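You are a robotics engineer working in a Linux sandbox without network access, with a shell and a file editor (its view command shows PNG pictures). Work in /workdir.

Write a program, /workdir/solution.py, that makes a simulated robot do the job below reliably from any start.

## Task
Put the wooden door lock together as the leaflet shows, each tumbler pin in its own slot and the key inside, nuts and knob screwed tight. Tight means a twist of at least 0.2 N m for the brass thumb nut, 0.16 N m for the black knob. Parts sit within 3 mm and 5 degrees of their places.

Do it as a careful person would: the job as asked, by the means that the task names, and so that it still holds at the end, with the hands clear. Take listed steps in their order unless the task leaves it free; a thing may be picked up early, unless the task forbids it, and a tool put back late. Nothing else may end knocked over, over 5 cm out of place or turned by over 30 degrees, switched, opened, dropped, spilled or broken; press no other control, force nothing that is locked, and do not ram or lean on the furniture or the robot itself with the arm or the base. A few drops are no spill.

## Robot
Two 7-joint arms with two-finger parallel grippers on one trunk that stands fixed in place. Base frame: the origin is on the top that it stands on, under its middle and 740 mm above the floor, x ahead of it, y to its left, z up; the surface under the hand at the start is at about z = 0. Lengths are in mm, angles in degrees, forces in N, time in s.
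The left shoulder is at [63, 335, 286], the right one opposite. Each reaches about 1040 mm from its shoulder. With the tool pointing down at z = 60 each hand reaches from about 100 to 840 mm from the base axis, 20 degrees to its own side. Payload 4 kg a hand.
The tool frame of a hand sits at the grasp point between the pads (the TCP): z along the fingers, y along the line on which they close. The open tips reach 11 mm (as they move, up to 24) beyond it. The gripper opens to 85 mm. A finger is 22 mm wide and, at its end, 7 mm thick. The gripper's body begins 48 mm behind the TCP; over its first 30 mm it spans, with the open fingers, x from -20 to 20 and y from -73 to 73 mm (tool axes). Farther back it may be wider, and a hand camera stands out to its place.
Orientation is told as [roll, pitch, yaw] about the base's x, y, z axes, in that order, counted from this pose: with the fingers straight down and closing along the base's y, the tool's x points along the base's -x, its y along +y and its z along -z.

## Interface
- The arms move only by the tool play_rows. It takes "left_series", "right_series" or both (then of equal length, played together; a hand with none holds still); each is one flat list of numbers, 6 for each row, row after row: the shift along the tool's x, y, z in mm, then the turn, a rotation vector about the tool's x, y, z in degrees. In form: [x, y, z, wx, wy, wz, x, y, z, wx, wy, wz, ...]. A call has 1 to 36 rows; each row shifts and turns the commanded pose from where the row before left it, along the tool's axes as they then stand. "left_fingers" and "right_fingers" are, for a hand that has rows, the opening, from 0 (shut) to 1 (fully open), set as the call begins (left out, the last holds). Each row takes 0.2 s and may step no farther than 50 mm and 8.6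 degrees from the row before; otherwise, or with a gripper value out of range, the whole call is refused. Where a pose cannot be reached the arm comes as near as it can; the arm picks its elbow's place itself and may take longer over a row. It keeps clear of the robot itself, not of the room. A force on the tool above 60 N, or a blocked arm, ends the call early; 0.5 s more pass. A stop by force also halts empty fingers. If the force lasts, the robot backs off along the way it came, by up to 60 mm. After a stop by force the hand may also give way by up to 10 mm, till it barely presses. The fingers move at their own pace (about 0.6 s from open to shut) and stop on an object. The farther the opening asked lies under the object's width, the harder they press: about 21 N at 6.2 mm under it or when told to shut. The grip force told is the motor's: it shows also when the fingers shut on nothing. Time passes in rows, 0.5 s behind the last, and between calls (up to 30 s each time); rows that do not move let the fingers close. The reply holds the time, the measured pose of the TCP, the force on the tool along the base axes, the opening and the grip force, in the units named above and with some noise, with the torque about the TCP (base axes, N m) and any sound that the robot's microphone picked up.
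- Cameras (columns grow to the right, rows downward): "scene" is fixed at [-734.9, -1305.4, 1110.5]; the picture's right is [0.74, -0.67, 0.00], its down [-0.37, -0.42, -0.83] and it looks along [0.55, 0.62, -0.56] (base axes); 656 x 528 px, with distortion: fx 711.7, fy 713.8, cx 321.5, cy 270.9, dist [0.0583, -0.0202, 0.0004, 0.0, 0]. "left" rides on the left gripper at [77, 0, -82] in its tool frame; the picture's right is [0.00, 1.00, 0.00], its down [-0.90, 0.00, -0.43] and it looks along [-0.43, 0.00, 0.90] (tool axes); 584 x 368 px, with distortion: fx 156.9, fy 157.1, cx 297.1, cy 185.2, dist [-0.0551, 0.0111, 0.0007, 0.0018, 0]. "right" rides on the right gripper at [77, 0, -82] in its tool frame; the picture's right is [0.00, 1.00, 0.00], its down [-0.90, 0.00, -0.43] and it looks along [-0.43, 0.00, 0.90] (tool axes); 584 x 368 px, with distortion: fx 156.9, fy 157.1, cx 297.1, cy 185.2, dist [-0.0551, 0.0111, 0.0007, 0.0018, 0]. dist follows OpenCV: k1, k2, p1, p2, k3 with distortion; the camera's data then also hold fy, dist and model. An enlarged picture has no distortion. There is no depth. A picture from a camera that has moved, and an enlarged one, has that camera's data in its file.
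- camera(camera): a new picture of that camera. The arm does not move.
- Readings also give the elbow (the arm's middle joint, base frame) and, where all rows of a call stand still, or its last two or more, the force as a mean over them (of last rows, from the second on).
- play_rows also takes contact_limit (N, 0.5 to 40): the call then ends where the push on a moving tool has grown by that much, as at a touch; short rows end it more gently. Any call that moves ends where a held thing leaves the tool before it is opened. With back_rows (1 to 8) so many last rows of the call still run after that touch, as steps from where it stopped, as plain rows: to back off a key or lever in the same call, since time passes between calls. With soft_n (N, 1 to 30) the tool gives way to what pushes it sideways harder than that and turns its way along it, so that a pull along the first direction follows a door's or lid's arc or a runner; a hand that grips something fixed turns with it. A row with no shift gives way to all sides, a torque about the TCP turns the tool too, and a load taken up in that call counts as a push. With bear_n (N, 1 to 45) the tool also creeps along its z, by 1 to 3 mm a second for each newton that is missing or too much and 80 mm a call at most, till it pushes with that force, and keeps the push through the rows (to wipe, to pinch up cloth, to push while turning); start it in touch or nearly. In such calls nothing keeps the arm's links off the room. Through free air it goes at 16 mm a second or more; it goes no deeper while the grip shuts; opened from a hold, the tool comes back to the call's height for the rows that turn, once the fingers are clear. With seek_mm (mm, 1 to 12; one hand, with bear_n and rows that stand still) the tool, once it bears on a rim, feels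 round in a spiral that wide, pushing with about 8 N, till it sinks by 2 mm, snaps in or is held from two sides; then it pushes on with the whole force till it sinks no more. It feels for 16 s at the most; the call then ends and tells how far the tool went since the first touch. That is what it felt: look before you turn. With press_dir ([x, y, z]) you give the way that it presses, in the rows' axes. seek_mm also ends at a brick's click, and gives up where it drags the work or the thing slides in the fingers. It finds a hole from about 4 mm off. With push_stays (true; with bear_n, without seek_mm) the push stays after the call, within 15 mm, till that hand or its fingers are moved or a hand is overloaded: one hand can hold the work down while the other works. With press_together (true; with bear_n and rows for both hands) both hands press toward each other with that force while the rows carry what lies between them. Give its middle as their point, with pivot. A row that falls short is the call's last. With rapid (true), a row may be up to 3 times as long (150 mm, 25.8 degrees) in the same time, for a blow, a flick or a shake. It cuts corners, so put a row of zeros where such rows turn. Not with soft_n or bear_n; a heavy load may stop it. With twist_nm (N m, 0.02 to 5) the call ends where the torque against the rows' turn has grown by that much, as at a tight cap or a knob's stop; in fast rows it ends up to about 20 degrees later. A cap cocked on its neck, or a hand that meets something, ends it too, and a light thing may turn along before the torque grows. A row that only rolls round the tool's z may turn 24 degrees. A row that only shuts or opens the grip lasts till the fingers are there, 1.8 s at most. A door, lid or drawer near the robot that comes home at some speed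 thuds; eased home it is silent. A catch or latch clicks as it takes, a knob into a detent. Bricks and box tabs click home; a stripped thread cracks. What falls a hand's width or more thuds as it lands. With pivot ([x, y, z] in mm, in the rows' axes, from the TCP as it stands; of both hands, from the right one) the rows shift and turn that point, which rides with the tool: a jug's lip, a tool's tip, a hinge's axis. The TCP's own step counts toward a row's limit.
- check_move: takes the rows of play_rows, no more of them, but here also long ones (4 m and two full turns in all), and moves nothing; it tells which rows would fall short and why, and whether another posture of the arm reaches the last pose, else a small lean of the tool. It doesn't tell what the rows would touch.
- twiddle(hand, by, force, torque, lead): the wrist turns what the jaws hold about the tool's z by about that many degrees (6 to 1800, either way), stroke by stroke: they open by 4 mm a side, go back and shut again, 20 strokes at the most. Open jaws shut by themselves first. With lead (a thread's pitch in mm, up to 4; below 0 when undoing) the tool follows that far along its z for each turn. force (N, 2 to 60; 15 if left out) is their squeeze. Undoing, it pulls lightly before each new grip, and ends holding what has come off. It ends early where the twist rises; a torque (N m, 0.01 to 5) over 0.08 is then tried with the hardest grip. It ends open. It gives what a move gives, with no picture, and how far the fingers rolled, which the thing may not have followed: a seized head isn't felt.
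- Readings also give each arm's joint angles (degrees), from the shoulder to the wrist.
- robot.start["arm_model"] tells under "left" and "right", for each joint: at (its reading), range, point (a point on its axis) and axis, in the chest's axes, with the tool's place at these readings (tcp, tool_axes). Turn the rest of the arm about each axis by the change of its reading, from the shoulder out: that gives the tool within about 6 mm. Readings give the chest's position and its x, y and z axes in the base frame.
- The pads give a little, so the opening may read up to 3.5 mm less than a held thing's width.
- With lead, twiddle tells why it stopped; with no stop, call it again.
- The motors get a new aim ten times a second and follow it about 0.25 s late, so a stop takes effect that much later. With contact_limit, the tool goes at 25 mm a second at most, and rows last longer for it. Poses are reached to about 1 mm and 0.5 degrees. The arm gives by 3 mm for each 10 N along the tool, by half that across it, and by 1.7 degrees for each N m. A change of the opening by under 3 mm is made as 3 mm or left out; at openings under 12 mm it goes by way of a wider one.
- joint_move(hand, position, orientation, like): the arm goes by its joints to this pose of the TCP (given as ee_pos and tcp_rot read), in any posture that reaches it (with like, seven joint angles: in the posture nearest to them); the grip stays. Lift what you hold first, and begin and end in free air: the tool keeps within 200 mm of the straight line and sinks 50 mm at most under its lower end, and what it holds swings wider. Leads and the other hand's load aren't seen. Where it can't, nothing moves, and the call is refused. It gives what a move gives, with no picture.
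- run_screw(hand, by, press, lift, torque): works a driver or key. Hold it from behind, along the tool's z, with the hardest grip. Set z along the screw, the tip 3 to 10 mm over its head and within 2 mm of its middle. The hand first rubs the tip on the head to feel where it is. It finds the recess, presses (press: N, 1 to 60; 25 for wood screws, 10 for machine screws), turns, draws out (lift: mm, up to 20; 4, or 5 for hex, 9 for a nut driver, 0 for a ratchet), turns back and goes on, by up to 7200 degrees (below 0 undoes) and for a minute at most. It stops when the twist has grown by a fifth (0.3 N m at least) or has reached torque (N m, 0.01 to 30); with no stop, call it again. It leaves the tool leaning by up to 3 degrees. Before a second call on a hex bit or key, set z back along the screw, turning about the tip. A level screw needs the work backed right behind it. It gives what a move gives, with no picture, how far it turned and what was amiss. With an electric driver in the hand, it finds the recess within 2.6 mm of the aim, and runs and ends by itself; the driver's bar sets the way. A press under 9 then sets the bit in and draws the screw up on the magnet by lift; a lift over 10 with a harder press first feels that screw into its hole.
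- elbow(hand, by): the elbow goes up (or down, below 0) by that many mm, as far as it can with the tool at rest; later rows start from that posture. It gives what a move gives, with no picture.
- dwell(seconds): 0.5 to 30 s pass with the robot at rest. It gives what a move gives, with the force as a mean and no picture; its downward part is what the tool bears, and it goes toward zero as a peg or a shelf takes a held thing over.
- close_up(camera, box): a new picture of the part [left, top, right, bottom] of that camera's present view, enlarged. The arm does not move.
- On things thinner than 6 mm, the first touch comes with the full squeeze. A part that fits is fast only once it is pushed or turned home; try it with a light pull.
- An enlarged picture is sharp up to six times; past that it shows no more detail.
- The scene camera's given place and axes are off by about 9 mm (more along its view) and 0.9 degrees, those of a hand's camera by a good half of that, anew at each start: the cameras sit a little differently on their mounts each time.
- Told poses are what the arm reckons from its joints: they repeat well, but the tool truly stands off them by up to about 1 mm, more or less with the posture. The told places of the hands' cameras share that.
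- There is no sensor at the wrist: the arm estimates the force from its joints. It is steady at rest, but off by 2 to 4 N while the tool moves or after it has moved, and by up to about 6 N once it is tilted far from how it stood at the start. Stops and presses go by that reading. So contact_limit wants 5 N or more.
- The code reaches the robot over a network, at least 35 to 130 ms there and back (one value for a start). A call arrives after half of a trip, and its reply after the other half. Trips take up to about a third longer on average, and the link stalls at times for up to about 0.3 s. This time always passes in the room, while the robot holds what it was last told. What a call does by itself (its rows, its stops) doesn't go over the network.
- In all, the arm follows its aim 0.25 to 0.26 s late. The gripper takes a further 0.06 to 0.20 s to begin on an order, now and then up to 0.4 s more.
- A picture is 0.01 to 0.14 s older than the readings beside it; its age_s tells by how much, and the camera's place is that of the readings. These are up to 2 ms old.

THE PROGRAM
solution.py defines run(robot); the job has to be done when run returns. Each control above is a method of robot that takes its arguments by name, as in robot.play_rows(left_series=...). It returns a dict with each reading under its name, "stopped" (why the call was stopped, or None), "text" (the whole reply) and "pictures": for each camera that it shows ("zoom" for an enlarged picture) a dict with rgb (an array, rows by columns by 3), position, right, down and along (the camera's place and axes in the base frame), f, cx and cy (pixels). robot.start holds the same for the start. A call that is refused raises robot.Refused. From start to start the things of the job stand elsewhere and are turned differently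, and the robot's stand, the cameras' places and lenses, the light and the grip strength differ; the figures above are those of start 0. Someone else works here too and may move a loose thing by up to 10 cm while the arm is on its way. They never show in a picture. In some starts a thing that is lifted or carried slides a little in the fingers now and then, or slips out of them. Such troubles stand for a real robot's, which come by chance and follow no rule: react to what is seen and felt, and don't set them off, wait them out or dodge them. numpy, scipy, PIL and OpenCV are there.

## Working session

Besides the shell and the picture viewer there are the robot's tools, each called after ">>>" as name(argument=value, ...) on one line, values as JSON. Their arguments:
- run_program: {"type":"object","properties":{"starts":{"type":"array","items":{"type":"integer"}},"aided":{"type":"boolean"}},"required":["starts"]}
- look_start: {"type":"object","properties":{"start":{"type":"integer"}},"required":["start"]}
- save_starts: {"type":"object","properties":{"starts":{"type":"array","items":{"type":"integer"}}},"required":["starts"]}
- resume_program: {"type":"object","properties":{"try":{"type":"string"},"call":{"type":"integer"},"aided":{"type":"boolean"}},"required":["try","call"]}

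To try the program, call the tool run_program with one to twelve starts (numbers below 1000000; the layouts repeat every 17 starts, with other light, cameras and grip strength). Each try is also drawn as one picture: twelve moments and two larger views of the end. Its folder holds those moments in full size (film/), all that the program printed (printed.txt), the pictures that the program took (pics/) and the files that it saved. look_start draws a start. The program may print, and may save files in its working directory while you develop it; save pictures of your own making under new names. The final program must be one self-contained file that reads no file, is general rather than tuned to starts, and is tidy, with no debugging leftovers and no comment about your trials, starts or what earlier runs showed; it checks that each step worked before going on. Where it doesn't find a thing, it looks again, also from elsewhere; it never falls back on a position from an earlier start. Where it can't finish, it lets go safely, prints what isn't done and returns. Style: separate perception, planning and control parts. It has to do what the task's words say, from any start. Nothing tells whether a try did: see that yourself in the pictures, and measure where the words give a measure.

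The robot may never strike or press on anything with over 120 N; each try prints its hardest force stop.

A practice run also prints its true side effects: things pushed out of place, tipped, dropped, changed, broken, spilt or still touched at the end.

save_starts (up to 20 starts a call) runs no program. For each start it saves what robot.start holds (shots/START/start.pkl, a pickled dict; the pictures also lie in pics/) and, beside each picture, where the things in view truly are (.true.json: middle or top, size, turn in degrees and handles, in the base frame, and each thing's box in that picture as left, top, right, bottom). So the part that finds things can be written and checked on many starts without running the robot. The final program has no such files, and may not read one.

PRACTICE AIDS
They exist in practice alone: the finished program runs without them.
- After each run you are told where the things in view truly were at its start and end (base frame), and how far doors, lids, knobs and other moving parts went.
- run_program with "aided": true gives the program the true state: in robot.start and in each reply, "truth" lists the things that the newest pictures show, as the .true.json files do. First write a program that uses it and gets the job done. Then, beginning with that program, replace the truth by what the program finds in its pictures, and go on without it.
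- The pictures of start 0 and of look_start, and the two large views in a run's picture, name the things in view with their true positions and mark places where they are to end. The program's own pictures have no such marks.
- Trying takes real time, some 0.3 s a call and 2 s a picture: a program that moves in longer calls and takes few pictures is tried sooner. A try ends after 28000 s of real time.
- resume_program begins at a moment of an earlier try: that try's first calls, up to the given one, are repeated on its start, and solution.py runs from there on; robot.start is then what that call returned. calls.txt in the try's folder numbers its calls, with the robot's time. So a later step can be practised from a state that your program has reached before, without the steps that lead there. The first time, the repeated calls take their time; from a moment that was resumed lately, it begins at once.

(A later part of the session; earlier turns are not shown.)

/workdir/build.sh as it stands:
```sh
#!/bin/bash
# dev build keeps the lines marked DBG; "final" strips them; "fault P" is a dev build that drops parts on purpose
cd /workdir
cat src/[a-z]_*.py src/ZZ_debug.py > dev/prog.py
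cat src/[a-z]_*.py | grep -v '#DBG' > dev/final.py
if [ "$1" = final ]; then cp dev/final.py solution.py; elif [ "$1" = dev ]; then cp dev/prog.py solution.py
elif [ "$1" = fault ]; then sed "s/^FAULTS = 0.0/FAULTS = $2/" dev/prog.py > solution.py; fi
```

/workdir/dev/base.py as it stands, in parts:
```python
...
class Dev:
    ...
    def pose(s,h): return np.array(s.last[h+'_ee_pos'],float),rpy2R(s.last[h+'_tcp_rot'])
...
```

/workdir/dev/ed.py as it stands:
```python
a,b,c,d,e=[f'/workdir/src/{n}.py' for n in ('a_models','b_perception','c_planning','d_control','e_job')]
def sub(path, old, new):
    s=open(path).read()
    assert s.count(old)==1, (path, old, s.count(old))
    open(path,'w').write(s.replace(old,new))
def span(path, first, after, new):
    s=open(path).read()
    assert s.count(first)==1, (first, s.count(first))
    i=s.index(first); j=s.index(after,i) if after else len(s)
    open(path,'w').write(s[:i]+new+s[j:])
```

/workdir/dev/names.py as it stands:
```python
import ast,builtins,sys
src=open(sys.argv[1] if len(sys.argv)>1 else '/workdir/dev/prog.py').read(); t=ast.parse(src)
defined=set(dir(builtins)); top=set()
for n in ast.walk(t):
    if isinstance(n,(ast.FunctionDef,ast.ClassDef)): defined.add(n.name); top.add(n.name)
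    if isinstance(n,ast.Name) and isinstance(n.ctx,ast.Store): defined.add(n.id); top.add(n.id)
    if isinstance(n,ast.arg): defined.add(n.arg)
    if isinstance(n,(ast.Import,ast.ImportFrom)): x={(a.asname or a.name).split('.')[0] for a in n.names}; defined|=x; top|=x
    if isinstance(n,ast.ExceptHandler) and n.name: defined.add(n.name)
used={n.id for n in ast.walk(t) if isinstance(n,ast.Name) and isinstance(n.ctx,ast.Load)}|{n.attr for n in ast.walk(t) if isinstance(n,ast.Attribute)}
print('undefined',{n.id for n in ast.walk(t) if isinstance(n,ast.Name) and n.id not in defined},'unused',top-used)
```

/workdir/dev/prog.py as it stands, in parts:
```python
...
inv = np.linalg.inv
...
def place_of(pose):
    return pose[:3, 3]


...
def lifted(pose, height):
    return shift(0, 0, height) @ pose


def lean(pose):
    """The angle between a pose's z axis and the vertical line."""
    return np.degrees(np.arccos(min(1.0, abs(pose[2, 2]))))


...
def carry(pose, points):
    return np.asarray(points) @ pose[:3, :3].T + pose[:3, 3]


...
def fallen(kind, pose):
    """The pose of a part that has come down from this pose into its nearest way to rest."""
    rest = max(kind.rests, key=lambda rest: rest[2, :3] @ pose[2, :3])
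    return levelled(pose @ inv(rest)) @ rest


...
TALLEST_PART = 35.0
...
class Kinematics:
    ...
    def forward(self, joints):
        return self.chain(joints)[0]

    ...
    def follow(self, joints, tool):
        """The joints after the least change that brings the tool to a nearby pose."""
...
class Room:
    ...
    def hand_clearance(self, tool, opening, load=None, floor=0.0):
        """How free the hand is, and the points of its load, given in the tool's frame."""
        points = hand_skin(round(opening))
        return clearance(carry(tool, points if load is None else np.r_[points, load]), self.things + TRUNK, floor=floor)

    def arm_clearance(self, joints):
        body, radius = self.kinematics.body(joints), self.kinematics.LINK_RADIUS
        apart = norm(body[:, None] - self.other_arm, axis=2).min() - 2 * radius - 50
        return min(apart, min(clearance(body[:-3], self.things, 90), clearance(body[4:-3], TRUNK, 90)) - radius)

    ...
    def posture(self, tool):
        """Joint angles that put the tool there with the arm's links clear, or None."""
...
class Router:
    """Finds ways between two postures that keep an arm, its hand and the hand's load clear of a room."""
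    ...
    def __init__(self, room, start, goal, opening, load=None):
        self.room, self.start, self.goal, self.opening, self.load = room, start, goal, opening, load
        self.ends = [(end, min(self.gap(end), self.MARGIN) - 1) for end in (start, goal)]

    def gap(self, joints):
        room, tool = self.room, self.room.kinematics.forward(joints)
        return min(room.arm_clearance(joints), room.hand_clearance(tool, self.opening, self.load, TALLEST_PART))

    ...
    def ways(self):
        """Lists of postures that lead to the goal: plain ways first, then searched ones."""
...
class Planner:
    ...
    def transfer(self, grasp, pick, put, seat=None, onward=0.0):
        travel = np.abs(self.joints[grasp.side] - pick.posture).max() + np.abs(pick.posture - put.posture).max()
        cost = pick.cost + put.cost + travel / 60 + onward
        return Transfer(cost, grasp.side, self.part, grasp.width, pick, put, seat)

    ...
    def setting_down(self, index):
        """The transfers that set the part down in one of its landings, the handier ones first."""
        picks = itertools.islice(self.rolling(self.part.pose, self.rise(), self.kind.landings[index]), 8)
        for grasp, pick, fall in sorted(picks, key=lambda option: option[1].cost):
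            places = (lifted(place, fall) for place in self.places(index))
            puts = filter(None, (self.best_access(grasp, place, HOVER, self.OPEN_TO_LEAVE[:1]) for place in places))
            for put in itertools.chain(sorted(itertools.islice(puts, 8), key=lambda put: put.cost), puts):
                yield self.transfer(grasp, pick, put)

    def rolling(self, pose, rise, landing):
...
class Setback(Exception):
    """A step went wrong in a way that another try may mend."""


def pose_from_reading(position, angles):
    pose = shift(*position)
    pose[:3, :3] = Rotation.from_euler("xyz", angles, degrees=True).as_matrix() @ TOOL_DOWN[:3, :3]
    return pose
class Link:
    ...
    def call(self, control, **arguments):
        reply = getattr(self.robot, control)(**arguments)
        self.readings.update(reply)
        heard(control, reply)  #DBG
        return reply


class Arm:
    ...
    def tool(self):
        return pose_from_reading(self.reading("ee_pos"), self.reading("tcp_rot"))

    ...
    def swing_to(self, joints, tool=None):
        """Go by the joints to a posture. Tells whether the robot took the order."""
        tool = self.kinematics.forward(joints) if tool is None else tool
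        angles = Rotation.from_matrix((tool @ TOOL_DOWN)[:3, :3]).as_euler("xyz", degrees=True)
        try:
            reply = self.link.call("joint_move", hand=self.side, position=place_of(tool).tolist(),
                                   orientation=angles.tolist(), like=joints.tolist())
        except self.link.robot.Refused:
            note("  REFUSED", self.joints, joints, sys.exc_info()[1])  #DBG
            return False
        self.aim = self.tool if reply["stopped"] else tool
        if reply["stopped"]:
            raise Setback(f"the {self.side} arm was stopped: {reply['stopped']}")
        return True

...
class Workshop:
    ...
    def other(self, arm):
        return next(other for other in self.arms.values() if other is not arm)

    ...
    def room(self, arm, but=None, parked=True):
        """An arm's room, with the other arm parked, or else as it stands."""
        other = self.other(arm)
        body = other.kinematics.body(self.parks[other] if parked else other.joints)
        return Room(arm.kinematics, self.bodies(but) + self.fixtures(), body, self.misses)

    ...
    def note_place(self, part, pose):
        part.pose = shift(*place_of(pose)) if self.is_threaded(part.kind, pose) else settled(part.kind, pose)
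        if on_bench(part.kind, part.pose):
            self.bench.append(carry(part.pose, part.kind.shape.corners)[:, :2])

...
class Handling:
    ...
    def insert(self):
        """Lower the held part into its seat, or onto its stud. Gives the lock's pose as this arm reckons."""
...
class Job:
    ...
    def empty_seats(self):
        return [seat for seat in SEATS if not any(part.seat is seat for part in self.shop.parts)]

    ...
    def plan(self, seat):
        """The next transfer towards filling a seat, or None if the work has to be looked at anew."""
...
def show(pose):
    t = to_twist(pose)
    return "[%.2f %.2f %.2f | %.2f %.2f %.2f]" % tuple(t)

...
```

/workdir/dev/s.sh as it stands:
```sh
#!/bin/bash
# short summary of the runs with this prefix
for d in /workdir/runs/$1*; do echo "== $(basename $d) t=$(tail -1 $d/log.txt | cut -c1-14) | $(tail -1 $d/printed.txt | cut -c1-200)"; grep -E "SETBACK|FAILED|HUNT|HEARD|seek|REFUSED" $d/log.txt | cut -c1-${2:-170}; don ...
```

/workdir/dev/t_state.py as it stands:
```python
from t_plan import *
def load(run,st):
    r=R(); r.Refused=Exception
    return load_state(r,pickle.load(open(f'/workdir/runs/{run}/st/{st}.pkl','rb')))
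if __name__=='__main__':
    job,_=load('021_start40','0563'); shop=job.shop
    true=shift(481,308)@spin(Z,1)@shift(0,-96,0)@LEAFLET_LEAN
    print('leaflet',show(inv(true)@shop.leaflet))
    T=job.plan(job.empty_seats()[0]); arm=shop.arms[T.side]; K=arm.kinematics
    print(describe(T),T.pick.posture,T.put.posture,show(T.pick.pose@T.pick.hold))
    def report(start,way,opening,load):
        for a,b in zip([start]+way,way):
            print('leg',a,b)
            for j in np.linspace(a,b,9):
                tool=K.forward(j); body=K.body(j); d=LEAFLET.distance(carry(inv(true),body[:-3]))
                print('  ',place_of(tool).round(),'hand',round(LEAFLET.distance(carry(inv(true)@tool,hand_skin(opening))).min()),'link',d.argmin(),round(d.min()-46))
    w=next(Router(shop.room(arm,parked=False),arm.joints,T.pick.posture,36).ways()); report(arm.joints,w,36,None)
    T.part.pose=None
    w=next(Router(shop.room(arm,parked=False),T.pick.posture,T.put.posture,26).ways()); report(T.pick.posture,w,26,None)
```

```bash
cd /workdir; dev/s.sh 026 200
```

```text
== 026_start56 t= 1973.6 #1137  | The lock is together.
  190.6 #77   HEARD heard: thud
  191.6 #78 SETBACK INJECTED drop [416.20 35.20 201.80 | 175.15 0.83 -24.92] 0.0
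  198.0 #90 HUNT red pin [431.46 35.01 7.04 | 72.74 66.81 -72.93] 0.79 [{'centre': [431.0, 47.0, 20.0], 'yaw': -3.0, 'tilt': 89, 'foot_top_z': [0.0, 41.0]}]
  240.3 #121 SETBACK the fingers didn't close on the red pin [416.40 42.80 29.20 | 179.54 -7.53 5.01] 24.4
  271.6 #159 HUNT red pin [432.06 41.65 21.24 | -79.01 59.36 48.14] 0.74 [{'centre': [432.0, 41.0, 20.0], 'yaw': -2.0, 'tilt': 89, 'foot_top_z': [0.0, 41.0]}]
  491.3 #294   HEARD heard: thud
  492.5 #295 SETBACK INJECTED drop [524.40 68.30 190.40 | 113.90 -132.19 18.18] 0.0
  519.0 #325 HUNT yellow pin [618.84 -1.81 41.41 | 90.22 -119.08 13.03] 0.95 [{'centre': [619.0, -3.0, 41.0], 'yaw': -102.0, 'tilt': 148, 'foot_top_z': [21.0, 62.0]}]
  766.1 #488 SETBACK the front board doesn't sit [579.50 -3.90 131.80 | 171.80 0.40 53.68] 36.3
  772.9 #493 HUNT front board [590.27 -3.04 63.63 | 0.07 -0.01 0.22] 0.87 [{'centre': [590.0, -4.0, 64.0], 'yaw': 0.0, 'tilt': 0, 'foot_top_z': [50.0, 79.0]}]
 1331.2 #771 SETBACK INJECTED drop [607.90 -27.20 154.30 | 159.07 -47.88 45.41] 0.0
 1361.7 #803 HUNT nut [614.97 -31.21 69.11 | 0.24 -0.11 -44.42] 0.91 [{'centre': [615.0, -32.0, 69.0], 'yaw': -81.0, 'tilt': 0, 'foot_top_z': [62.0, 76.0]}]
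 1451.2 #833   HEARD heard: thud
 1452.3 #834 SETBACK INJECTED drop [488.70 -105.80 144.70 | 157.42 -73.71 -9.43] 0.0
 1503.9 #872 HUNT nut [475.94 -304.50 12.64 | 126.11 2.76 -125.92] 0.92 [{'centre': [476.0, -305.0, 12.0], 'yaw': -88.0, 'tilt': 90, 'foot_top_z': [-5.0, 29.0]}]
 1519.7 #881   REFUSED [72.7 66.9  0.8 45.7 43.3 63.4 85.9] [46.1  37.09 -0.21 93.18 -3.89 -0.29  3.14] it found no way there; nothing moved
== 026_start60 t= 2909.0 #1547  | The lock is together.
  155.8 #47 HUNT key [403.25 47.84 6.15 | -0.11 -0.25 -169.67] 0.77 [{'centre': [403.0, 48.0, 6.0], 'yaw': -170.0, 'tilt': 0, 'foot_top_z': [0.0, 12.0]}]
  182.4 #60   HEARD heard: thud
  183.7 #61 SETBACK INJECTED drop [385.70 71.90 163.90 | -162.24 73.11 0.27] 0.0
  277.8 #99 HUNT bar [419.58 99.22 15.49 | 168.06 -53.92 3.99] 0.81 [{'centre': [419.0, 99.0, 16.0], 'yaw': -36.0, 'tilt': 175, 'foot_top_z': [-11.0, 43.0]}]
  346.2 #136 SETBACK the fingers met something on their way to the bar [215.90 213.80 51.70 | 166.20 69.01 -0.15] 43.9
  376.9 #157 HUNT bar [147.82 199.23 15.00 | 41.68 -100.36 -101.04] 0.87 [{'centre': [148.0, 199.0, 15.0], 'yaw': -135.0, 'tilt': 90, 'foot_top_z': [0.0, 30.0]}]
  479.0 #220 SETBACK INJECTED drop [358.50 -73.90 168.50 | 7.22 174.21 -18.91] 0.0
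  500.8 #240 HUNT red pin [358.58 -115.16 38.09 | -23.72 -87.66 -24.21] 0.93 [{'centre': [359.0, -115.0, 39.0], 'yaw': -143.0, 'tilt': 90, 'foot_top_z': [32.0, 46.0]}]
  612.3 #293 SETBACK the left arm finds no clear way [159.00 -113.60 84.50 | 0.26 150.10 -0.07] 76.2
  646.2 #306 HUNT red pin [161.95 -113.64 7.13 | -0.18 -89.89 -0.03] 0.95 [{'centre': [162.0, -114.0, 7.0], 'yaw': -7.0, 'tilt': 90, 'foot_top_z': [0.0, 14.0]}]
  826.4 #403 SETBACK INJECTED drop [433.10 -44.00 165.30 | -170.39 -4.39 14.15] 0.0
  832.7 #415 HUNT black pin [506.27 3.38 6.69 | 69.88 -68.71 70.04] 0.86 [{'centre': [506.0, 4.0, 7.0], 'yaw': 85.0, 'tilt': 90, 'foot_top_z': [0.0, 14.0]}]
  928.4 #459   REFUSED [107.1 -35.   13.7 140.7  57.8  57.5  18. ] [ 153.93  -26.39  -31.06  141.     18.18   32.75 -164.  ] it found no way there; nothing moved
  961.1 #471 SETBACK the left arm finds no clear way [82.20 -140.80 82.40 | -155.83 -0.33 -89.97] 85.0
 1022.6 #480 HUNT black pin [92.86 -141.81 11.52 | -0.37 -0.09 -179.94] 0.79 [{'centre': [94.0, -140.0, 12.0], 'yaw': -180.0, 'tilt': 0, 'foot_top_z': [0.0, 24.0]}]
 1130.0 #561   HEARD heard: thud
 1131.3 #562 SETBACK INJECTED drop [379.10 23.00 155.00 | 101.12 -141.46 3.81] 0.0
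 1164.3 #584 HUNT key [354.65 -36.90 42.68 | 129.44 -102.98 16.55] 0.76 [{'centre': [355.0, -37.0, 43.0], 'yaw': -76.0, 'tilt': 162, 'foot_top_z': [0.0, 86.0]}]
 1298.5 #637 SETBACK the key isn't where it was [236.00 -279.10 180.70 | -104.16 42.68 98.34] 43.9
 1312.3 #647 HUNT key [152.26 -233.89 6.07 | 0.27 0.19 131.54] 0.78 [{'centre': [152.0, -233.0, 6.0], 'yaw': 131.0, 'tilt': 0, 'foot_top_z': [0.0, 12.0]}]
 1907.7 #994   HEARD heard: thud
 1909.0 #995 SETBACK INJECTED drop [434.10 -244.60 126.60 | -174.36 -16.76 -13.38] 0.0
 1944.4 #1029 HUNT nut 0.0 0.0 [{'centre': [496.0, -275.0, 7.0], 'yaw': 27.0, 'tilt': 0, 'foot_top_z': [0.0, 14.0]}]
 1986.7 #1043 SETBACK INJECTED drop [420.20 -232.60 149.30 | 169.52 11.09 -14.06] 0.0
 1992.6 #1053 HUNT nut [518.94 -194.84 7.30 | 0.04 -0.06 -0.01] 0.92 [{'centre': [519.0, -195.0, 7.0], 'yaw': -87.0, 'tilt': 0, 'foot_top_z': [0.0, 14.0]}]
 2330.4 #1215 HUNT nut [187.31 618.21 84.69 | -13.96 -83.86 -89.26] 0.42 [{'centre': [404.0, -52.0, 69.0], 'yaw': -91.0, 'tilt': 0, 'foot_top_z': [62.0, 76.0]}]
 2359.1 #1236 HUNT nut [212.10 603.65 12.46 | -79.35 61.46 80.10] 0.43 [{'centre': [404.0, -52.0, 69.0], 'yaw': -91.0, 'tilt': 0, 'foot_top_z': [62.0, 76.0]}]
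 2389.8 #1257 HUNT nut [26.51 606.55 10.11 | -82.06 62.91 78.98] 0.32 [{'centre': [404.0, -52.0, 69.0], 'yaw': -91.0, 'tilt': 0, 'foot_top_z': [62.0, 76.0]}]
 2420.1 #1278 HUNT nut [300.32 621.38 68.69 | -56.41 103.94 116.84] 0.33 [{'centre': [404.0, -52.0, 69.0], 'yaw': -91.0, 'tilt': 0, 'foot_top_z': [62.0, 76.0]}]
 2506.1 #1326 HUNT nut [433.07 -252.51 27.90 | -60.15 68.77 27.48] 0.96 [{'centre': [433.0, -251.0, 28.0], 'yaw': 149.0, 'tilt': 90, 'foot_top_z': [11.0, 45.0]}]
== 026_start63 t= 2734.3 #1425  | The lock is together.
  151.1 #45 HUNT knob [305.73 -313.02 16.03 | 0.01 0.00 0.00] 0.24 [{'centre': [610.0, 221.0, 16.0], 'yaw': -106.0, 'tilt': 0, 'foot_top_z': [0.0, 32.0]}]
  156.4 #49 HUNT knob [459.22 -86.01 14.00 | 122.33 10.14 -122.33] 0.31 [{'centre': [610.0, 221.0, 16.0], 'yaw': -106.0, 'tilt': 0, 'foot_top_z': [0.0, 32.0]}]
  160.0 #54 HUNT knob [427.40 111.30 14.02 | 4.27 89.96 -4.27] 0.36 [{'centre': [610.0, 221.0, 16.0], 'yaw': -106.0, 'tilt': 0, 'foot_top_z': [0.0, 32.0]}]
  164.8 #57 HUNT knob [611.84 222.00 15.79 | -0.05 0.10 0.01] 0.83 [{'centre': [610.0, 221.0, 16.0], 'yaw': -106.0, 'tilt': 0, 'foot_top_z': [0.0, 32.0]}]
  186.9 #71 SETBACK INJECTED drop [433.50 30.10 184.20 | 146.54 94.64 5.03] 0.0
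  227.5 #103 HUNT bar [425.42 14.41 45.23 | -55.38 107.82 -99.17] 0.82 [{'centre': [424.0, 15.0, 45.0], 'yaw': -133.0, 'tilt': 99, 'foot_top_z': [4.0, 86.0]}]
  285.9 #116   REFUSED [  6.3  23.2   9.1  61.5 -30.3 111.2 -20.3] [ 73.24  62.33  19.14  67.4   58.7  109.02  12.38] it found no way there; nothing moved
  382.7 #182 SETBACK INJECTED drop [406.50 -41.00 173.00 | 169.26 -3.12 -9.68] 0.0
  389.1 #193 HUNT red pin [350.02 49.35 6.39 | -46.47 -80.72 -46.85] 0.95 [{'centre': [349.0, 49.0, 7.0], 'yaw': -69.0, 'tilt': 90, 'foot_top_z': [0.0, 14.0]}]
  499.0 #261 SETBACK INJECTED drop [352.30 -86.90 168.20 | 15.83 -174.35 -0.23] 0.0
  522.4 #293 HUNT cream pin [361.95 -46.53 43.67 | 117.96 20.04 -114.71] 0.75 [{'centre': [361.0, -46.0, 43.0], 'yaw': 15.0, 'tilt': 90, 'foot_top_z': [36.0, 50.0]}]
  709.4 #397 SETBACK the left arm was stopped: stopped in row 5 (left hand): the held thing left the tool; the commanded pose is now the measured one [472.60 -28.70 104.80 | -123.22 131.21 0.22] 0.0
  716.1 #408 HUNT yellow pin [482.54 -47.07 6.87 | -10.51 -89.45 -10.59] 1.0 [{'centre': [481.0, -48.0, 7.0], 'yaw': -23.0, 'tilt': 90, 'foot_top_z': [0.0, 14.0]}]
  817.4 #450   REFUSED [166.4 -14.6  37.    5.7  38.  -80.9 109.3] [168.    19.04  35.8   22.04  32.31 -42.7   54.15] it found no way there; nothing moved
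  817.4 #450 SETBACK the right arm finds no clear way [232.20 -650.80 1055.80 | 30.27 -100.26 120.70] 76.0
  850.6 #467 HUNT yellow pin [133.77 -97.32 7.05 | -126.93 -0.55 -127.08] 0.99 [{'centre': [134.0, -97.0, 7.0], 'yaw': 172.0, 'tilt': 90, 'foot_top_z': [0.0, 14.0]}]
  905.8 #495 SETBACK the right arm finds no clear way [114.80 140.90 82.30 | -156.41 0.94 -88.68] 84.8
  955.2 #504 HUNT yellow pin [127.17 142.36 11.76 | 0.31 -0.09 -179.86] 0.98 [{'centre': [127.0, 143.0, 12.0], 'yaw': -180.0, 'tilt': 0, 'foot_top_z': [0.0, 24.0]}]
  982.6 #518 SETBACK INJECTED drop [324.50 -58.80 181.70 | 52.79 171.72 -8.28] 0.0
 1004.2 #538 HUNT yellow pin [290.51 -28.30 42.55 | 126.13 42.35 1.55] 0.89 [{'centre': [291.0, -28.0, 43.0], 'yaw': 32.0, 'tilt': 133, 'foot_top_z': [7.0, 79.0]}]
 1443.4 #800 SETBACK INJECTED drop [338.10 -196.20 158.10 | -146.77 101.43 -10.49] 0.0
 1473.3 #834 HUNT nut [316.29 -255.52 62.02 | -78.99 -119.54 -53.53] 0.75 [{'centre': [315.0, -255.0, 62.0], 'yaw': -58.0, 'tilt': 133, 'foot_top_z': [44.0, 79.0]}]
 1793.0 #969 SETBACK INJECTED drop [432.70 -244.00 131.60 | -170.96 -16.89 -13.71] 0.0
 1799.0 #979 HUNT nut [468.16 -207.05 6.67 | 0.00 -0.01 0.01] 0.93 []
 1858.3 #1002   HEARD heard: thud
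 1858.3 #1002 SETBACK the left arm was stopped: stopped (left hand): the held thing left the tool; the commanded pose is now the measured one [168.20 -232.00 119.90 | 82.31 -85.64 60.24] 0.0
 1868.5 #1012 HUNT nut [237.79 -220.35 7.18 | -0.02 -0.05 -0.15] 0.93 []
 1903.7 #1024 SETBACK the left arm was stopped: stopped (left hand): the held thing left the tool; the commanded pose is now the measured one [149.70 -79.60 87.90 | -137.16 -36.36 -83.99] 0.0
 1916.3 #1037 HUNT nut [156.18 -47.25 6.70 | -0.01 -0.00 -0.00] 1.0 []
 2290.9 #1209   REFUSED [   7.4   55.8  -28.6  138.9  -97.    36.8 -164.9] [ 38.69  47.02 -14.29  93.63 -54.64  78.84 -94.09] it found no way there; nothing moved
 2290.9 #1209   REFUSED [   7.4   55.8  -28.6  138.9  -97.    36.8 -164.9] [ 69.98  57.97   0.02  48.36 -12.27 101.16 -23.29] it found no way there; nothing moved
 2292.9 #1210   REFUSED [   7.6   43.2  -28.3  138.9  -97.    49.8 -164.6] [ 69.98  57.97   0.02  48.36 -12.27 101.16 -23.29] it found no way there; nothing moved
 2292.9 #1210   REFUSED [   7.6   43.2  -28.3  138.9  -97.    49.8 -164.6] [ 38.79  47.5  -14.14  93.63 -54.64  78.57 -93.94] it found no way there; nothing moved
 2292.9 #1210   REFUSED [   7.6   43.2  -28.3  138.9  -97.    49.8 -164.6] [ 38.79  40.73 -14.14  93.63 -54.64  85.34 -93.94] it found no way there; nothing moved
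 2294.7 #1211   REFUSED [   7.7   30.5  -28.2  138.7  -96.8   62.6 -164.9] [ 69.98  63.08   0.02  48.36 -12.27  96.05 -23.29] it found no way there; nothing moved
 2294.7 #1211   REFUSED [   7.7   30.5  -28.2  138.7  -96.8   62.6 -164.9] [ 69.98  63.08   0.02  48.36 -12.27  96.05 -23.29] it found no way there; nothing moved
== 026_start65 t= 2017.6 #1056  | The lock is together.
  158.7 #45 SETBACK the bar has been moved [505.70 305.10 35.10 | 175.23 40.62 -0.12] 50.3
  165.8 #56 HUNT bar [561.43 331.40 17.06 | 0.01 -0.01 26.19] 0.91 [{'centre': [562.0, 331.0, 18.0], 'yaw': 26.0, 'tilt': 0, 'foot_top_z': [0.0, 35.0]}]
  265.7 #119   HEARD heard: thud
  267.0 #120 SETBACK INJECTED drop [482.70 157.80 178.80 | 126.31 -114.57 -10.00] 0.0
  273.0 #130 HUNT cream pin [424.22 140.85 6.72 | 60.02 -74.60 60.24] 1.0 [{'centre': [425.0, 140.0, 7.0], 'yaw': 69.0, 'tilt': 90, 'foot_top_z': [0.0, 14.0]}]
  296.4 #143 SETBACK the left arm finds no clear way [423.60 136.60 84.10 | -96.91 120.59 25.69] 76.0
  332.3 #156 HUNT cream pin [424.51 139.30 6.75 | 60.31 -74.65 60.27] 1.0 [{'centre': [425.0, 139.0, 7.0], 'yaw': 68.0, 'tilt': 90, 'foot_top_z': [0.0, 14.0]}]
  353.7 #170 SETBACK the left arm finds no clear way [424.20 134.90 84.30 | -97.24 120.24 26.15] 76.0
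  387.0 #183 HUNT cream pin [424.31 138.50 6.74 | 60.41 -74.58 60.41] 1.0 [{'centre': [425.0, 138.0, 7.0], 'yaw': 69.0, 'tilt': 90, 'foot_top_z': [0.0, 14.0]}]
  686.6 #376   seek stopped in row 2 (left hand): it sank and bears again, or is held from two sides; the commanded pose is now the measured one [-0.13 -1.02 -5.71 | 0.00 0.00 0.00] [-0.1, -0.2, 1.2] 
 1018.4 #559   HEARD heard: thud
 1019.6 #560 SETBACK INJECTED drop [477.40 -308.50 166.70 | -175.78 -2.94 3.64] 0.0
 1025.4 #570 HUNT nut [495.26 -371.83 7.16 | 0.43 -179.97 0.08] 0.85 []
 1055.8 #585   HEARD heard: thud
 1057.1 #586 SETBACK INJECTED drop [376.70 -266.00 155.40 | 164.62 9.22 -49.20] 0.0
 1064.5 #596 HUNT nut [376.39 -341.30 6.50 | 0.03 0.02 0.04] 0.82 []
 1754.1 #907   HEARD heard: thud, thud
 1755.3 #908 SETBACK INJECTED drop [282.30 -210.10 227.40 | 132.10 -68.73 -23.22] 0.0
 1788.7 #942 HUNT knob [144.13 -175.17 14.77 | 100.48 -38.50 -141.58] 0.81 [{'centre': [143.0, -175.0, 14.0], 'yaw': -85.0, 'tilt': 75, 'foot_top_z': [-9.0, 36.0]}]
```

```bash
cd /workdir/dev; cat > t_way.py <<'EOF'
from t_state import *
for run,st in (('026_start60','0293h'),('026_start60','0471h'),('026_start63','0450h'),('026_start63','0495h'),('026_start65','0143h'),('026_start65','0170h')):
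    job,h=load(run,st); shop=job.shop; arm=h.arm; T=h.transfer; K=arm.kinematics
    print('==',run,st,arm.side,'held',h.held is not None,'now',arm.joints,'pick',T.pick.posture.round(),'put',T.put.posture.round(),show(T.put.pose))
    if h.held is not None:
        hover=lifted(T.put.pose@inv(h.held),T.put.rise); goal=K.follow(T.put.posture,hover)
    else: goal=T.pick.posture
    print('  other',shop.other(arm).joints,'goal',goal.round())
    r=Router(shop.room(arm,parked=False) ,arm.joints,goal,arm.opening,h.load())
    print('  gaps',[round(g,1) for _,g in r.ends])
    t0=time.time(); w=next(r.ways(),None); print('  way',w and len(w),round(time.time()-t0))
EOF
OMP_NUM_THREADS=1 python t_way.py; cd ..; for x in "026_start60 455 472" "026_start63 475 496"; do set -- $x; awk -v a=$2 -v b=$3 '{n=substr($2,2)+0} n>=a&&n<=b' runs/$1/log.txt | grep -v kept | cut -c1-170; echo; done; grep -n -B8 "doesn't sit" runs/026_start56/log.txt | grep -v kept | cut -c1-160
```

```text
== 026_start60 0293h left held True now [ 95.4  39.5  -2.3 105.8  43.9  48.1  49.2] pick [ 97.  40.   0. 106.  42.  47.  50.] put [ 134.   63.   28.   88.   31.   65. -135.] [94.85 -140.56 0.85 | -0.00 -0.00 -179.88]
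  other [-74.6  -5.3   4.8  95.2   0.4  89.9 -69.6] goal [ 134.   62.   28.   89.   31.   65. -135.]
  gaps [14.0, 14.0]
  way None 5
== 026_start60 0471h left held False now [ 134.2   62.1   29.    88.8   30.9   65.  -134.8] pick [ 85.  31.  -0. 107.  -2.  30.   6.] put [ 62.  42.   0.  80.  13.  54. -70.] [359.48 -154.99 23.21 | -0.00 0.00 -89.88]
  other [ -74.6   -5.4    4.6   95.3    0.5   89.8 -100.6] goal [ 85.  31.  -0. 107.  -2.  30.   6.]
  gaps [14.0, 14.0]
  way 9 1
== 026_start63 0450h right held True now [166.4 -14.6  37.    5.7  38.  -80.9 109.3] pick [ 45.  31.  -0. 128. -29.  47. -20.] put [ 131.   62.   29.   92.   34.   61. -136.] [129.17 140.13 0.88 | -0.00 -0.00 -180.00]
  other [ 0.5 -5.1  0.2 95.1  0.3 89.9 96.7] goal [ 131.   61.   29.   92.   34.   61. -136.]
  gaps [14.0, 14.0]
  way 5 0
== 026_start63 0495h right held False now [ 131.4   60.6   29.2   92.3   33.3   60.7 -135.4] pick [ 81.  33.   0. 103.   0.  44.   9.] put [ 24.  21.   0. 118.  -0.  41. 156.] [358.79 -184.87 23.19 | 0.00 0.01 -90.00]
  other [ 0.5 -5.1  0.3 95.1  0.3 89.9 96.7] goal [ 81.  33.   0. 103.   0.  44.   9.]
  gaps [14.0, 14.0]
  way None 5
== 026_start65 0143h left held True now [45.7 41.9 -0.5 99.7 29.2 59.5 36.6] pick [46. 42.  0. 99. 29. 60. 37.] put [ 131.   65.   28.   81.   31.   68. -132.] [95.12 -173.97 0.85 | 0.00 0.00 179.82]
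  other [ -77.    -5.3    2.8   95.3    0.2   89.8 -100.2] goal [ 131.   64.   28.   82.   32.   68. -132.]
  gaps [14.0, 14.0]
  way 4 3
== 026_start65 0170h left held True now [45.1 42.3 -1.3 98.9 29.3 60.4 36.2] pick [46. 42. -0. 99. 28. 60. 37.] put [ 131.   65.   28.   81.   31.   68. -132.] [95.12 -173.97 0.85 | 0.00 0.00 179.82]
  other [ -77.    -5.3    2.8   95.3    0.2   89.8 -100.2] goal [ 131.   64.   28.   82.   32.   68. -132.]
  gaps [14.0, 14.0]
  way None 6
  916.0 #455 resting black pin [-0.47 0.17 0.15 | -0.04 -0.13 0.12] 0.97
  918.1 #456 gripped 76.2 25.6
  919.8 #458 held black pin [0.90 0.31 0.36 | 0.10 -0.07 -0.16] 0.98 76.2
  919.8 #458   way 4
  928.4 #459   REFUSED [107.1 -35.   13.7 140.7  57.8  57.5  18. ] [ 153.93  -26.39  -31.06  141.     18.18   32.75 -164.  ] it found no way there; nothing moved
  928.4 #459   way 4
  950.7 #464 held black pin [0.28 0.15 0.11 | 0.04 0.12 0.06] 0.94 76.2
  961.1 #471 resting black pin [0.64 0.81 -0.70 | -0.01 -0.15 -0.12] 0.81
  961.1 #471 PLAN black pin left  tilt 12.0 (12, 0, 18, None) 13.45 34
  961.1 #471 SETBACK the left arm finds no clear way [82.20 -140.80 82.40 | -155.83 -0.33 -89.97] 85.0

  864.0 #476 resting yellow pin [0.19 -0.21 -0.18 | -0.27 -0.25 0.14] 0.94
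  867.4 #479 resting yellow pin [0.56 0.15 -0.45 | -0.49 -0.12 0.25] 0.99
  869.0 #480 gripped 76.0 29.9
  870.5 #482 held yellow pin [-0.86 0.64 -0.06 | 0.09 -0.04 -0.32] 0.94 76.0
  870.5 #482   way 5
  896.0 #488 held yellow pin [0.76 0.12 2.24 | 0.07 0.67 -0.37] 0.89 76.0
  905.8 #495 resting yellow pin [1.82 -0.53 -1.10 | 0.02 0.03 0.05] 1.0
  905.8 #495 PLAN yellow pin right  tilt 0.0 (0, 0, 18, None) 11.53 34
  905.8 #495 SETBACK the right arm finds no clear way [114.80 140.90 82.30 | -156.41 0.94 -88.68] 84.8

422-  755.0 #479 off [-0.10 0.61 26.93 | 0.22 -0.04 0.17]
423-  760.8 #482   play right stopped in row 5 (right hand): the force on the tool changed by as much as was asked; the commanded pose now lies on the row's lin
424-  760.8 #482 down True [0.13 -0.36 0.94 | 0.13 0.06 0.22] [1.0, -2.1, 0.8]
425-  760.8 #483 held front board [-0.05 -0.02 -0.05 | 0.06 0.02 0.08] 0.77 26.0
427-  760.8 #483 seated [0.19 -0.42 0.96 | 0.04 0.09 0.19]
428-  766.1 #488 CHECK front board [-1.16 -0.10 2.56 | 0.03 -0.10 0.14] 0.77
430:  766.1 #488 SETBACK the front board doesn't sit [579.50 -3.90 131.80 | 171.80 0.40 53.68] 36.3
```

```bash
cd /workdir; cat > /tmp/e5.py <<'EOF'
import sys; sys.path.insert(0,'/workdir/dev')
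from ed import *
sub(c,'''            for put in itertools.chain(sorted(itertools.islice(puts, 8), key=lambda put: put.cost), puts):
                yield self.transfer(grasp, pick, put)
''','''            transfers = [self.transfer(grasp, pick, put) for put in itertools.islice(puts, 60)]
            yield from sorted(transfers, key=lambda transfer: transfer.cost)
''')
sub(c,'''        self.room, self.start, self.goal, self.opening, self.load = room, start, goal, opening, load
        self.ends''','''        self.room, self.start, self.goal, self.opening, self.load = room, start, goal, opening, load
        self.ceiling = max(room.kinematics.forward(end)[2, 3] for end in (start, goal)) + (600 if load is None else 330)
        self.ends''')
sub(c,'''        return min(room.arm_clearance(joints), room.hand_clearance(tool, self.opening, self.load, TALLEST_PART))''',
'''        return min(room.arm_clearance(joints), room.hand_clearance(tool, self.opening, self.load, TALLEST_PART),
                   self.ceiling - tool[2, 3])''')
EOF
python /tmp/e5.py; ./build.sh; cd dev; cat > t_chain.py <<'EOF'
from t_state import *
def route(shop,arm,a,b,opening,load):
    t0=time.time(); w=next(Router(shop.room(arm),a,b,opening,load).ways(),None)
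    return f"way {w and len(w)} top {w and max(arm.kinematics.forward(j)[2,3] for j in w):.0f} {time.time()-t0:.0f}s" if w else 'NO WAY'
def chain(job):
    shop=job.shop; seat=job.empty_seats()[0]; job.scout.recover=lambda *a:None
    for _ in range(6):
        t0=time.time(); T=job.plan(seat)
        if T is None: break
        arm=shop.arms[T.side]; t1=time.time()
        r1=route(shop,arm,arm.joints,T.pick.posture,85,None); pose,T.part.pose=T.part.pose,None
        r2=route(shop,arm,T.pick.posture,T.put.posture,T.width,carry(inv(T.pick.hold),T.part.kind.shape.skin)) if T.put else ''
        print(f"  {T.part.kind.name} {T.side[0]} t{lean(T.pick.pose@T.pick.hold):.0f}>{lean(T.put.pose@T.put.hold) if T.put else -1:.0f} w{T.width:.0f}+{T.pick.opening-T.width:.0f} L{np.degrees(np.arccos(np.clip((T.put or T.pick).pose[2,2],-1,1))):.0f} c{T.cost:.0f}|",place_of((T.put or T.pick).pose).round(),(T.put or T.pick).posture.round(),round(t1-t0),r1,'|',r2,flush=True)
        if T.seat: break
        shop.link.readings[T.side+'_joint angles']=(T.put or T.pick).posture
        shop.note_place(T.part,fallen(T.part.kind,(T.put or T.pick).pose))
if __name__=='__main__':
    for run,st in zip(sys.argv[1::2],sys.argv[2::2]):
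        print(run,st); chain(load(run,st)[0])
EOF
for r in 60 63 65; do ls ../runs/026_start$r/st | tr '\n' ' ' | cut -c1-330; echo; done
```

```text
0047.pkl 0061h.pkl 0106.pkl 0128.pkl 0136h.pkl 0158.pkl 0180.pkl 0206.pkl 0220h.pkl 0240.pkl 0259.pkl 0263.pkl 0283.pkl 0293h.pkl 0306.pkl 0309.pkl 0332.pkl 0364.pkl 0389.pkl 0403h.pkl 0421.pkl 0426.pkl 0447.pkl 0471.pkl 0471h.pkl 0480.pkl 0510.pkl 0535.pkl 0543.pkl 0562h.pkl 0584.pkl 0602.pkl 0610.pkl 0637h.pkl 0650.pkl 0673.pk

0057.pkl 0071h.pkl 0104.pkl 0128.pkl 0167.pkl 0182h.pkl 0194.pkl 0198.pkl 0219.pkl 0247.pkl 0261h.pkl 0293.pkl 0312.pkl 0317.pkl 0336.pkl 0363.pkl 0387.pkl 0397h.pkl 0409.pkl 0415.pkl 0434.pkl 0450h.pkl 0467.pkl 0473.pkl 0495.pkl 0495h.pkl 0504.pkl 0518h.pkl 0538.pkl 0559.pkl 0566.pkl 0591.pkl 0617.pkl 0625.pkl 0657.pkl 0666.pkl

0039.pkl 0045h.pkl 0056.pkl 0081.pkl 0106.pkl 0120h.pkl 0130.pkl 0134.pkl 0143h.pkl 0157.pkl 0161.pkl 0170h.pkl 0184.pkl 0188.pkl 0212.pkl 0238.pkl 0262.pkl 0289.pkl 0297.pkl 0324.pkl 0333.pkl 0358.pkl 0446.pkl 0545.pkl 0560h.pkl 0570.pkl 0586h.pkl 0596.pkl 0604.pkl 0629.pkl 0650.pkl 0755.pkl 0777.pkl 0800.pkl 0891.pkl 0908h.pkl
```

```bash
cd /workdir/dev; (OMP_NUM_THREADS=1 python t_chain.py 026_start60 0283 026_start60 0447 > /tmp/c1.txt 2>&1 &); OMP_NUM_THREADS=1 python t_chain.py 026_start63 0434 026_start65 0134; sleep 10; cat /tmp/c1.txt
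```

```text
026_start63 0434
  yellow pin r t30>60 w76+9 L0 c54| [479. 245.   1.] [ 60.  53.  -0. 108. -19. -42.   7.] 4 way 2 top 222 0s | way 4 top 218 0s
  yellow pin l t0>0 w14+20 L0 c10| [ 359. -185.   23.] [ 58.  49.  -0.  63.  -0.  68. -58.] 2 way 1 top 105 0s | way 2 top 166 0s
026_start65 0134
  cream pin l t30>60 w76+9 L0 c54| [516. 210.   1.] [-17.  52.  -0. 139.  57. -66.  11.] 4 way 1 top 84 0s | way 4 top 218 0s
  cream pin l t0>0 w14+20 L0 c10| [ 360. -125.   23.] [ 54.  43.  -0.  76.   0.  61. 126.] 2 way 4 top 162 0s | way 1 top 132 0s
026_start60 0283
  red pin l t30>60 w76+9 L0 c55| [ 165. -280.    1.] [ 72.  51.  -0. 125.  18. -56.  -1.] 4 way 2 top 125 0s | way 4 top 321 0s
  red pin l t25>25 w14+20 L0 c13| [359. -95.  23.] [66. 34. -0. 99. 36. 41. 87.] 1 way 2 top 293 0s | way 2 top 145 0s
026_start60 0447
  black pin l t30>60 w76+9 L0 c55| [ 165. -245.    1.] [ 71.  51.   0. 131.  19. -62.   1.] 4 way 1 top 84 0s | way 4 top 230 0s
  black pin l t12>12 w14+20 L0 c13| [ 359. -155.   23.] [ 62.  42.  -0.  80.  13.  54. 110.] 1 way 4 top 331 1s | way 2 top 146 0s
```

```bash
cd /workdir; cat > /tmp/e6.py <<'EOF'
import sys; sys.path.insert(0,'/workdir/dev')
from ed import *
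sub(d,'''    """A step went wrong in a way that another try may mend."""
''','''    """A step went wrong in a way that another try may mend."""


class Refusal(Setback):
    """The robot didn't take an order, and nothing has moved."""
''')
sub(d,'''        reply = getattr(self.robot, control)(**arguments)
''','''        try:
            reply = getattr(self.robot, control)(**arguments)
        except self.robot.Refused as reason:
            raise Refusal(f"{control} was refused: {reason}") from reason
''')
sub(d,'except self.link.robot.Refused:','except Refusal:')
EOF
python /tmp/e6.py; ./build.sh fault 0.6; python dev/names.py
```

```text
undefined set() unused {'__getattr__', 'load_state', '_', 'time', 'run'}
```

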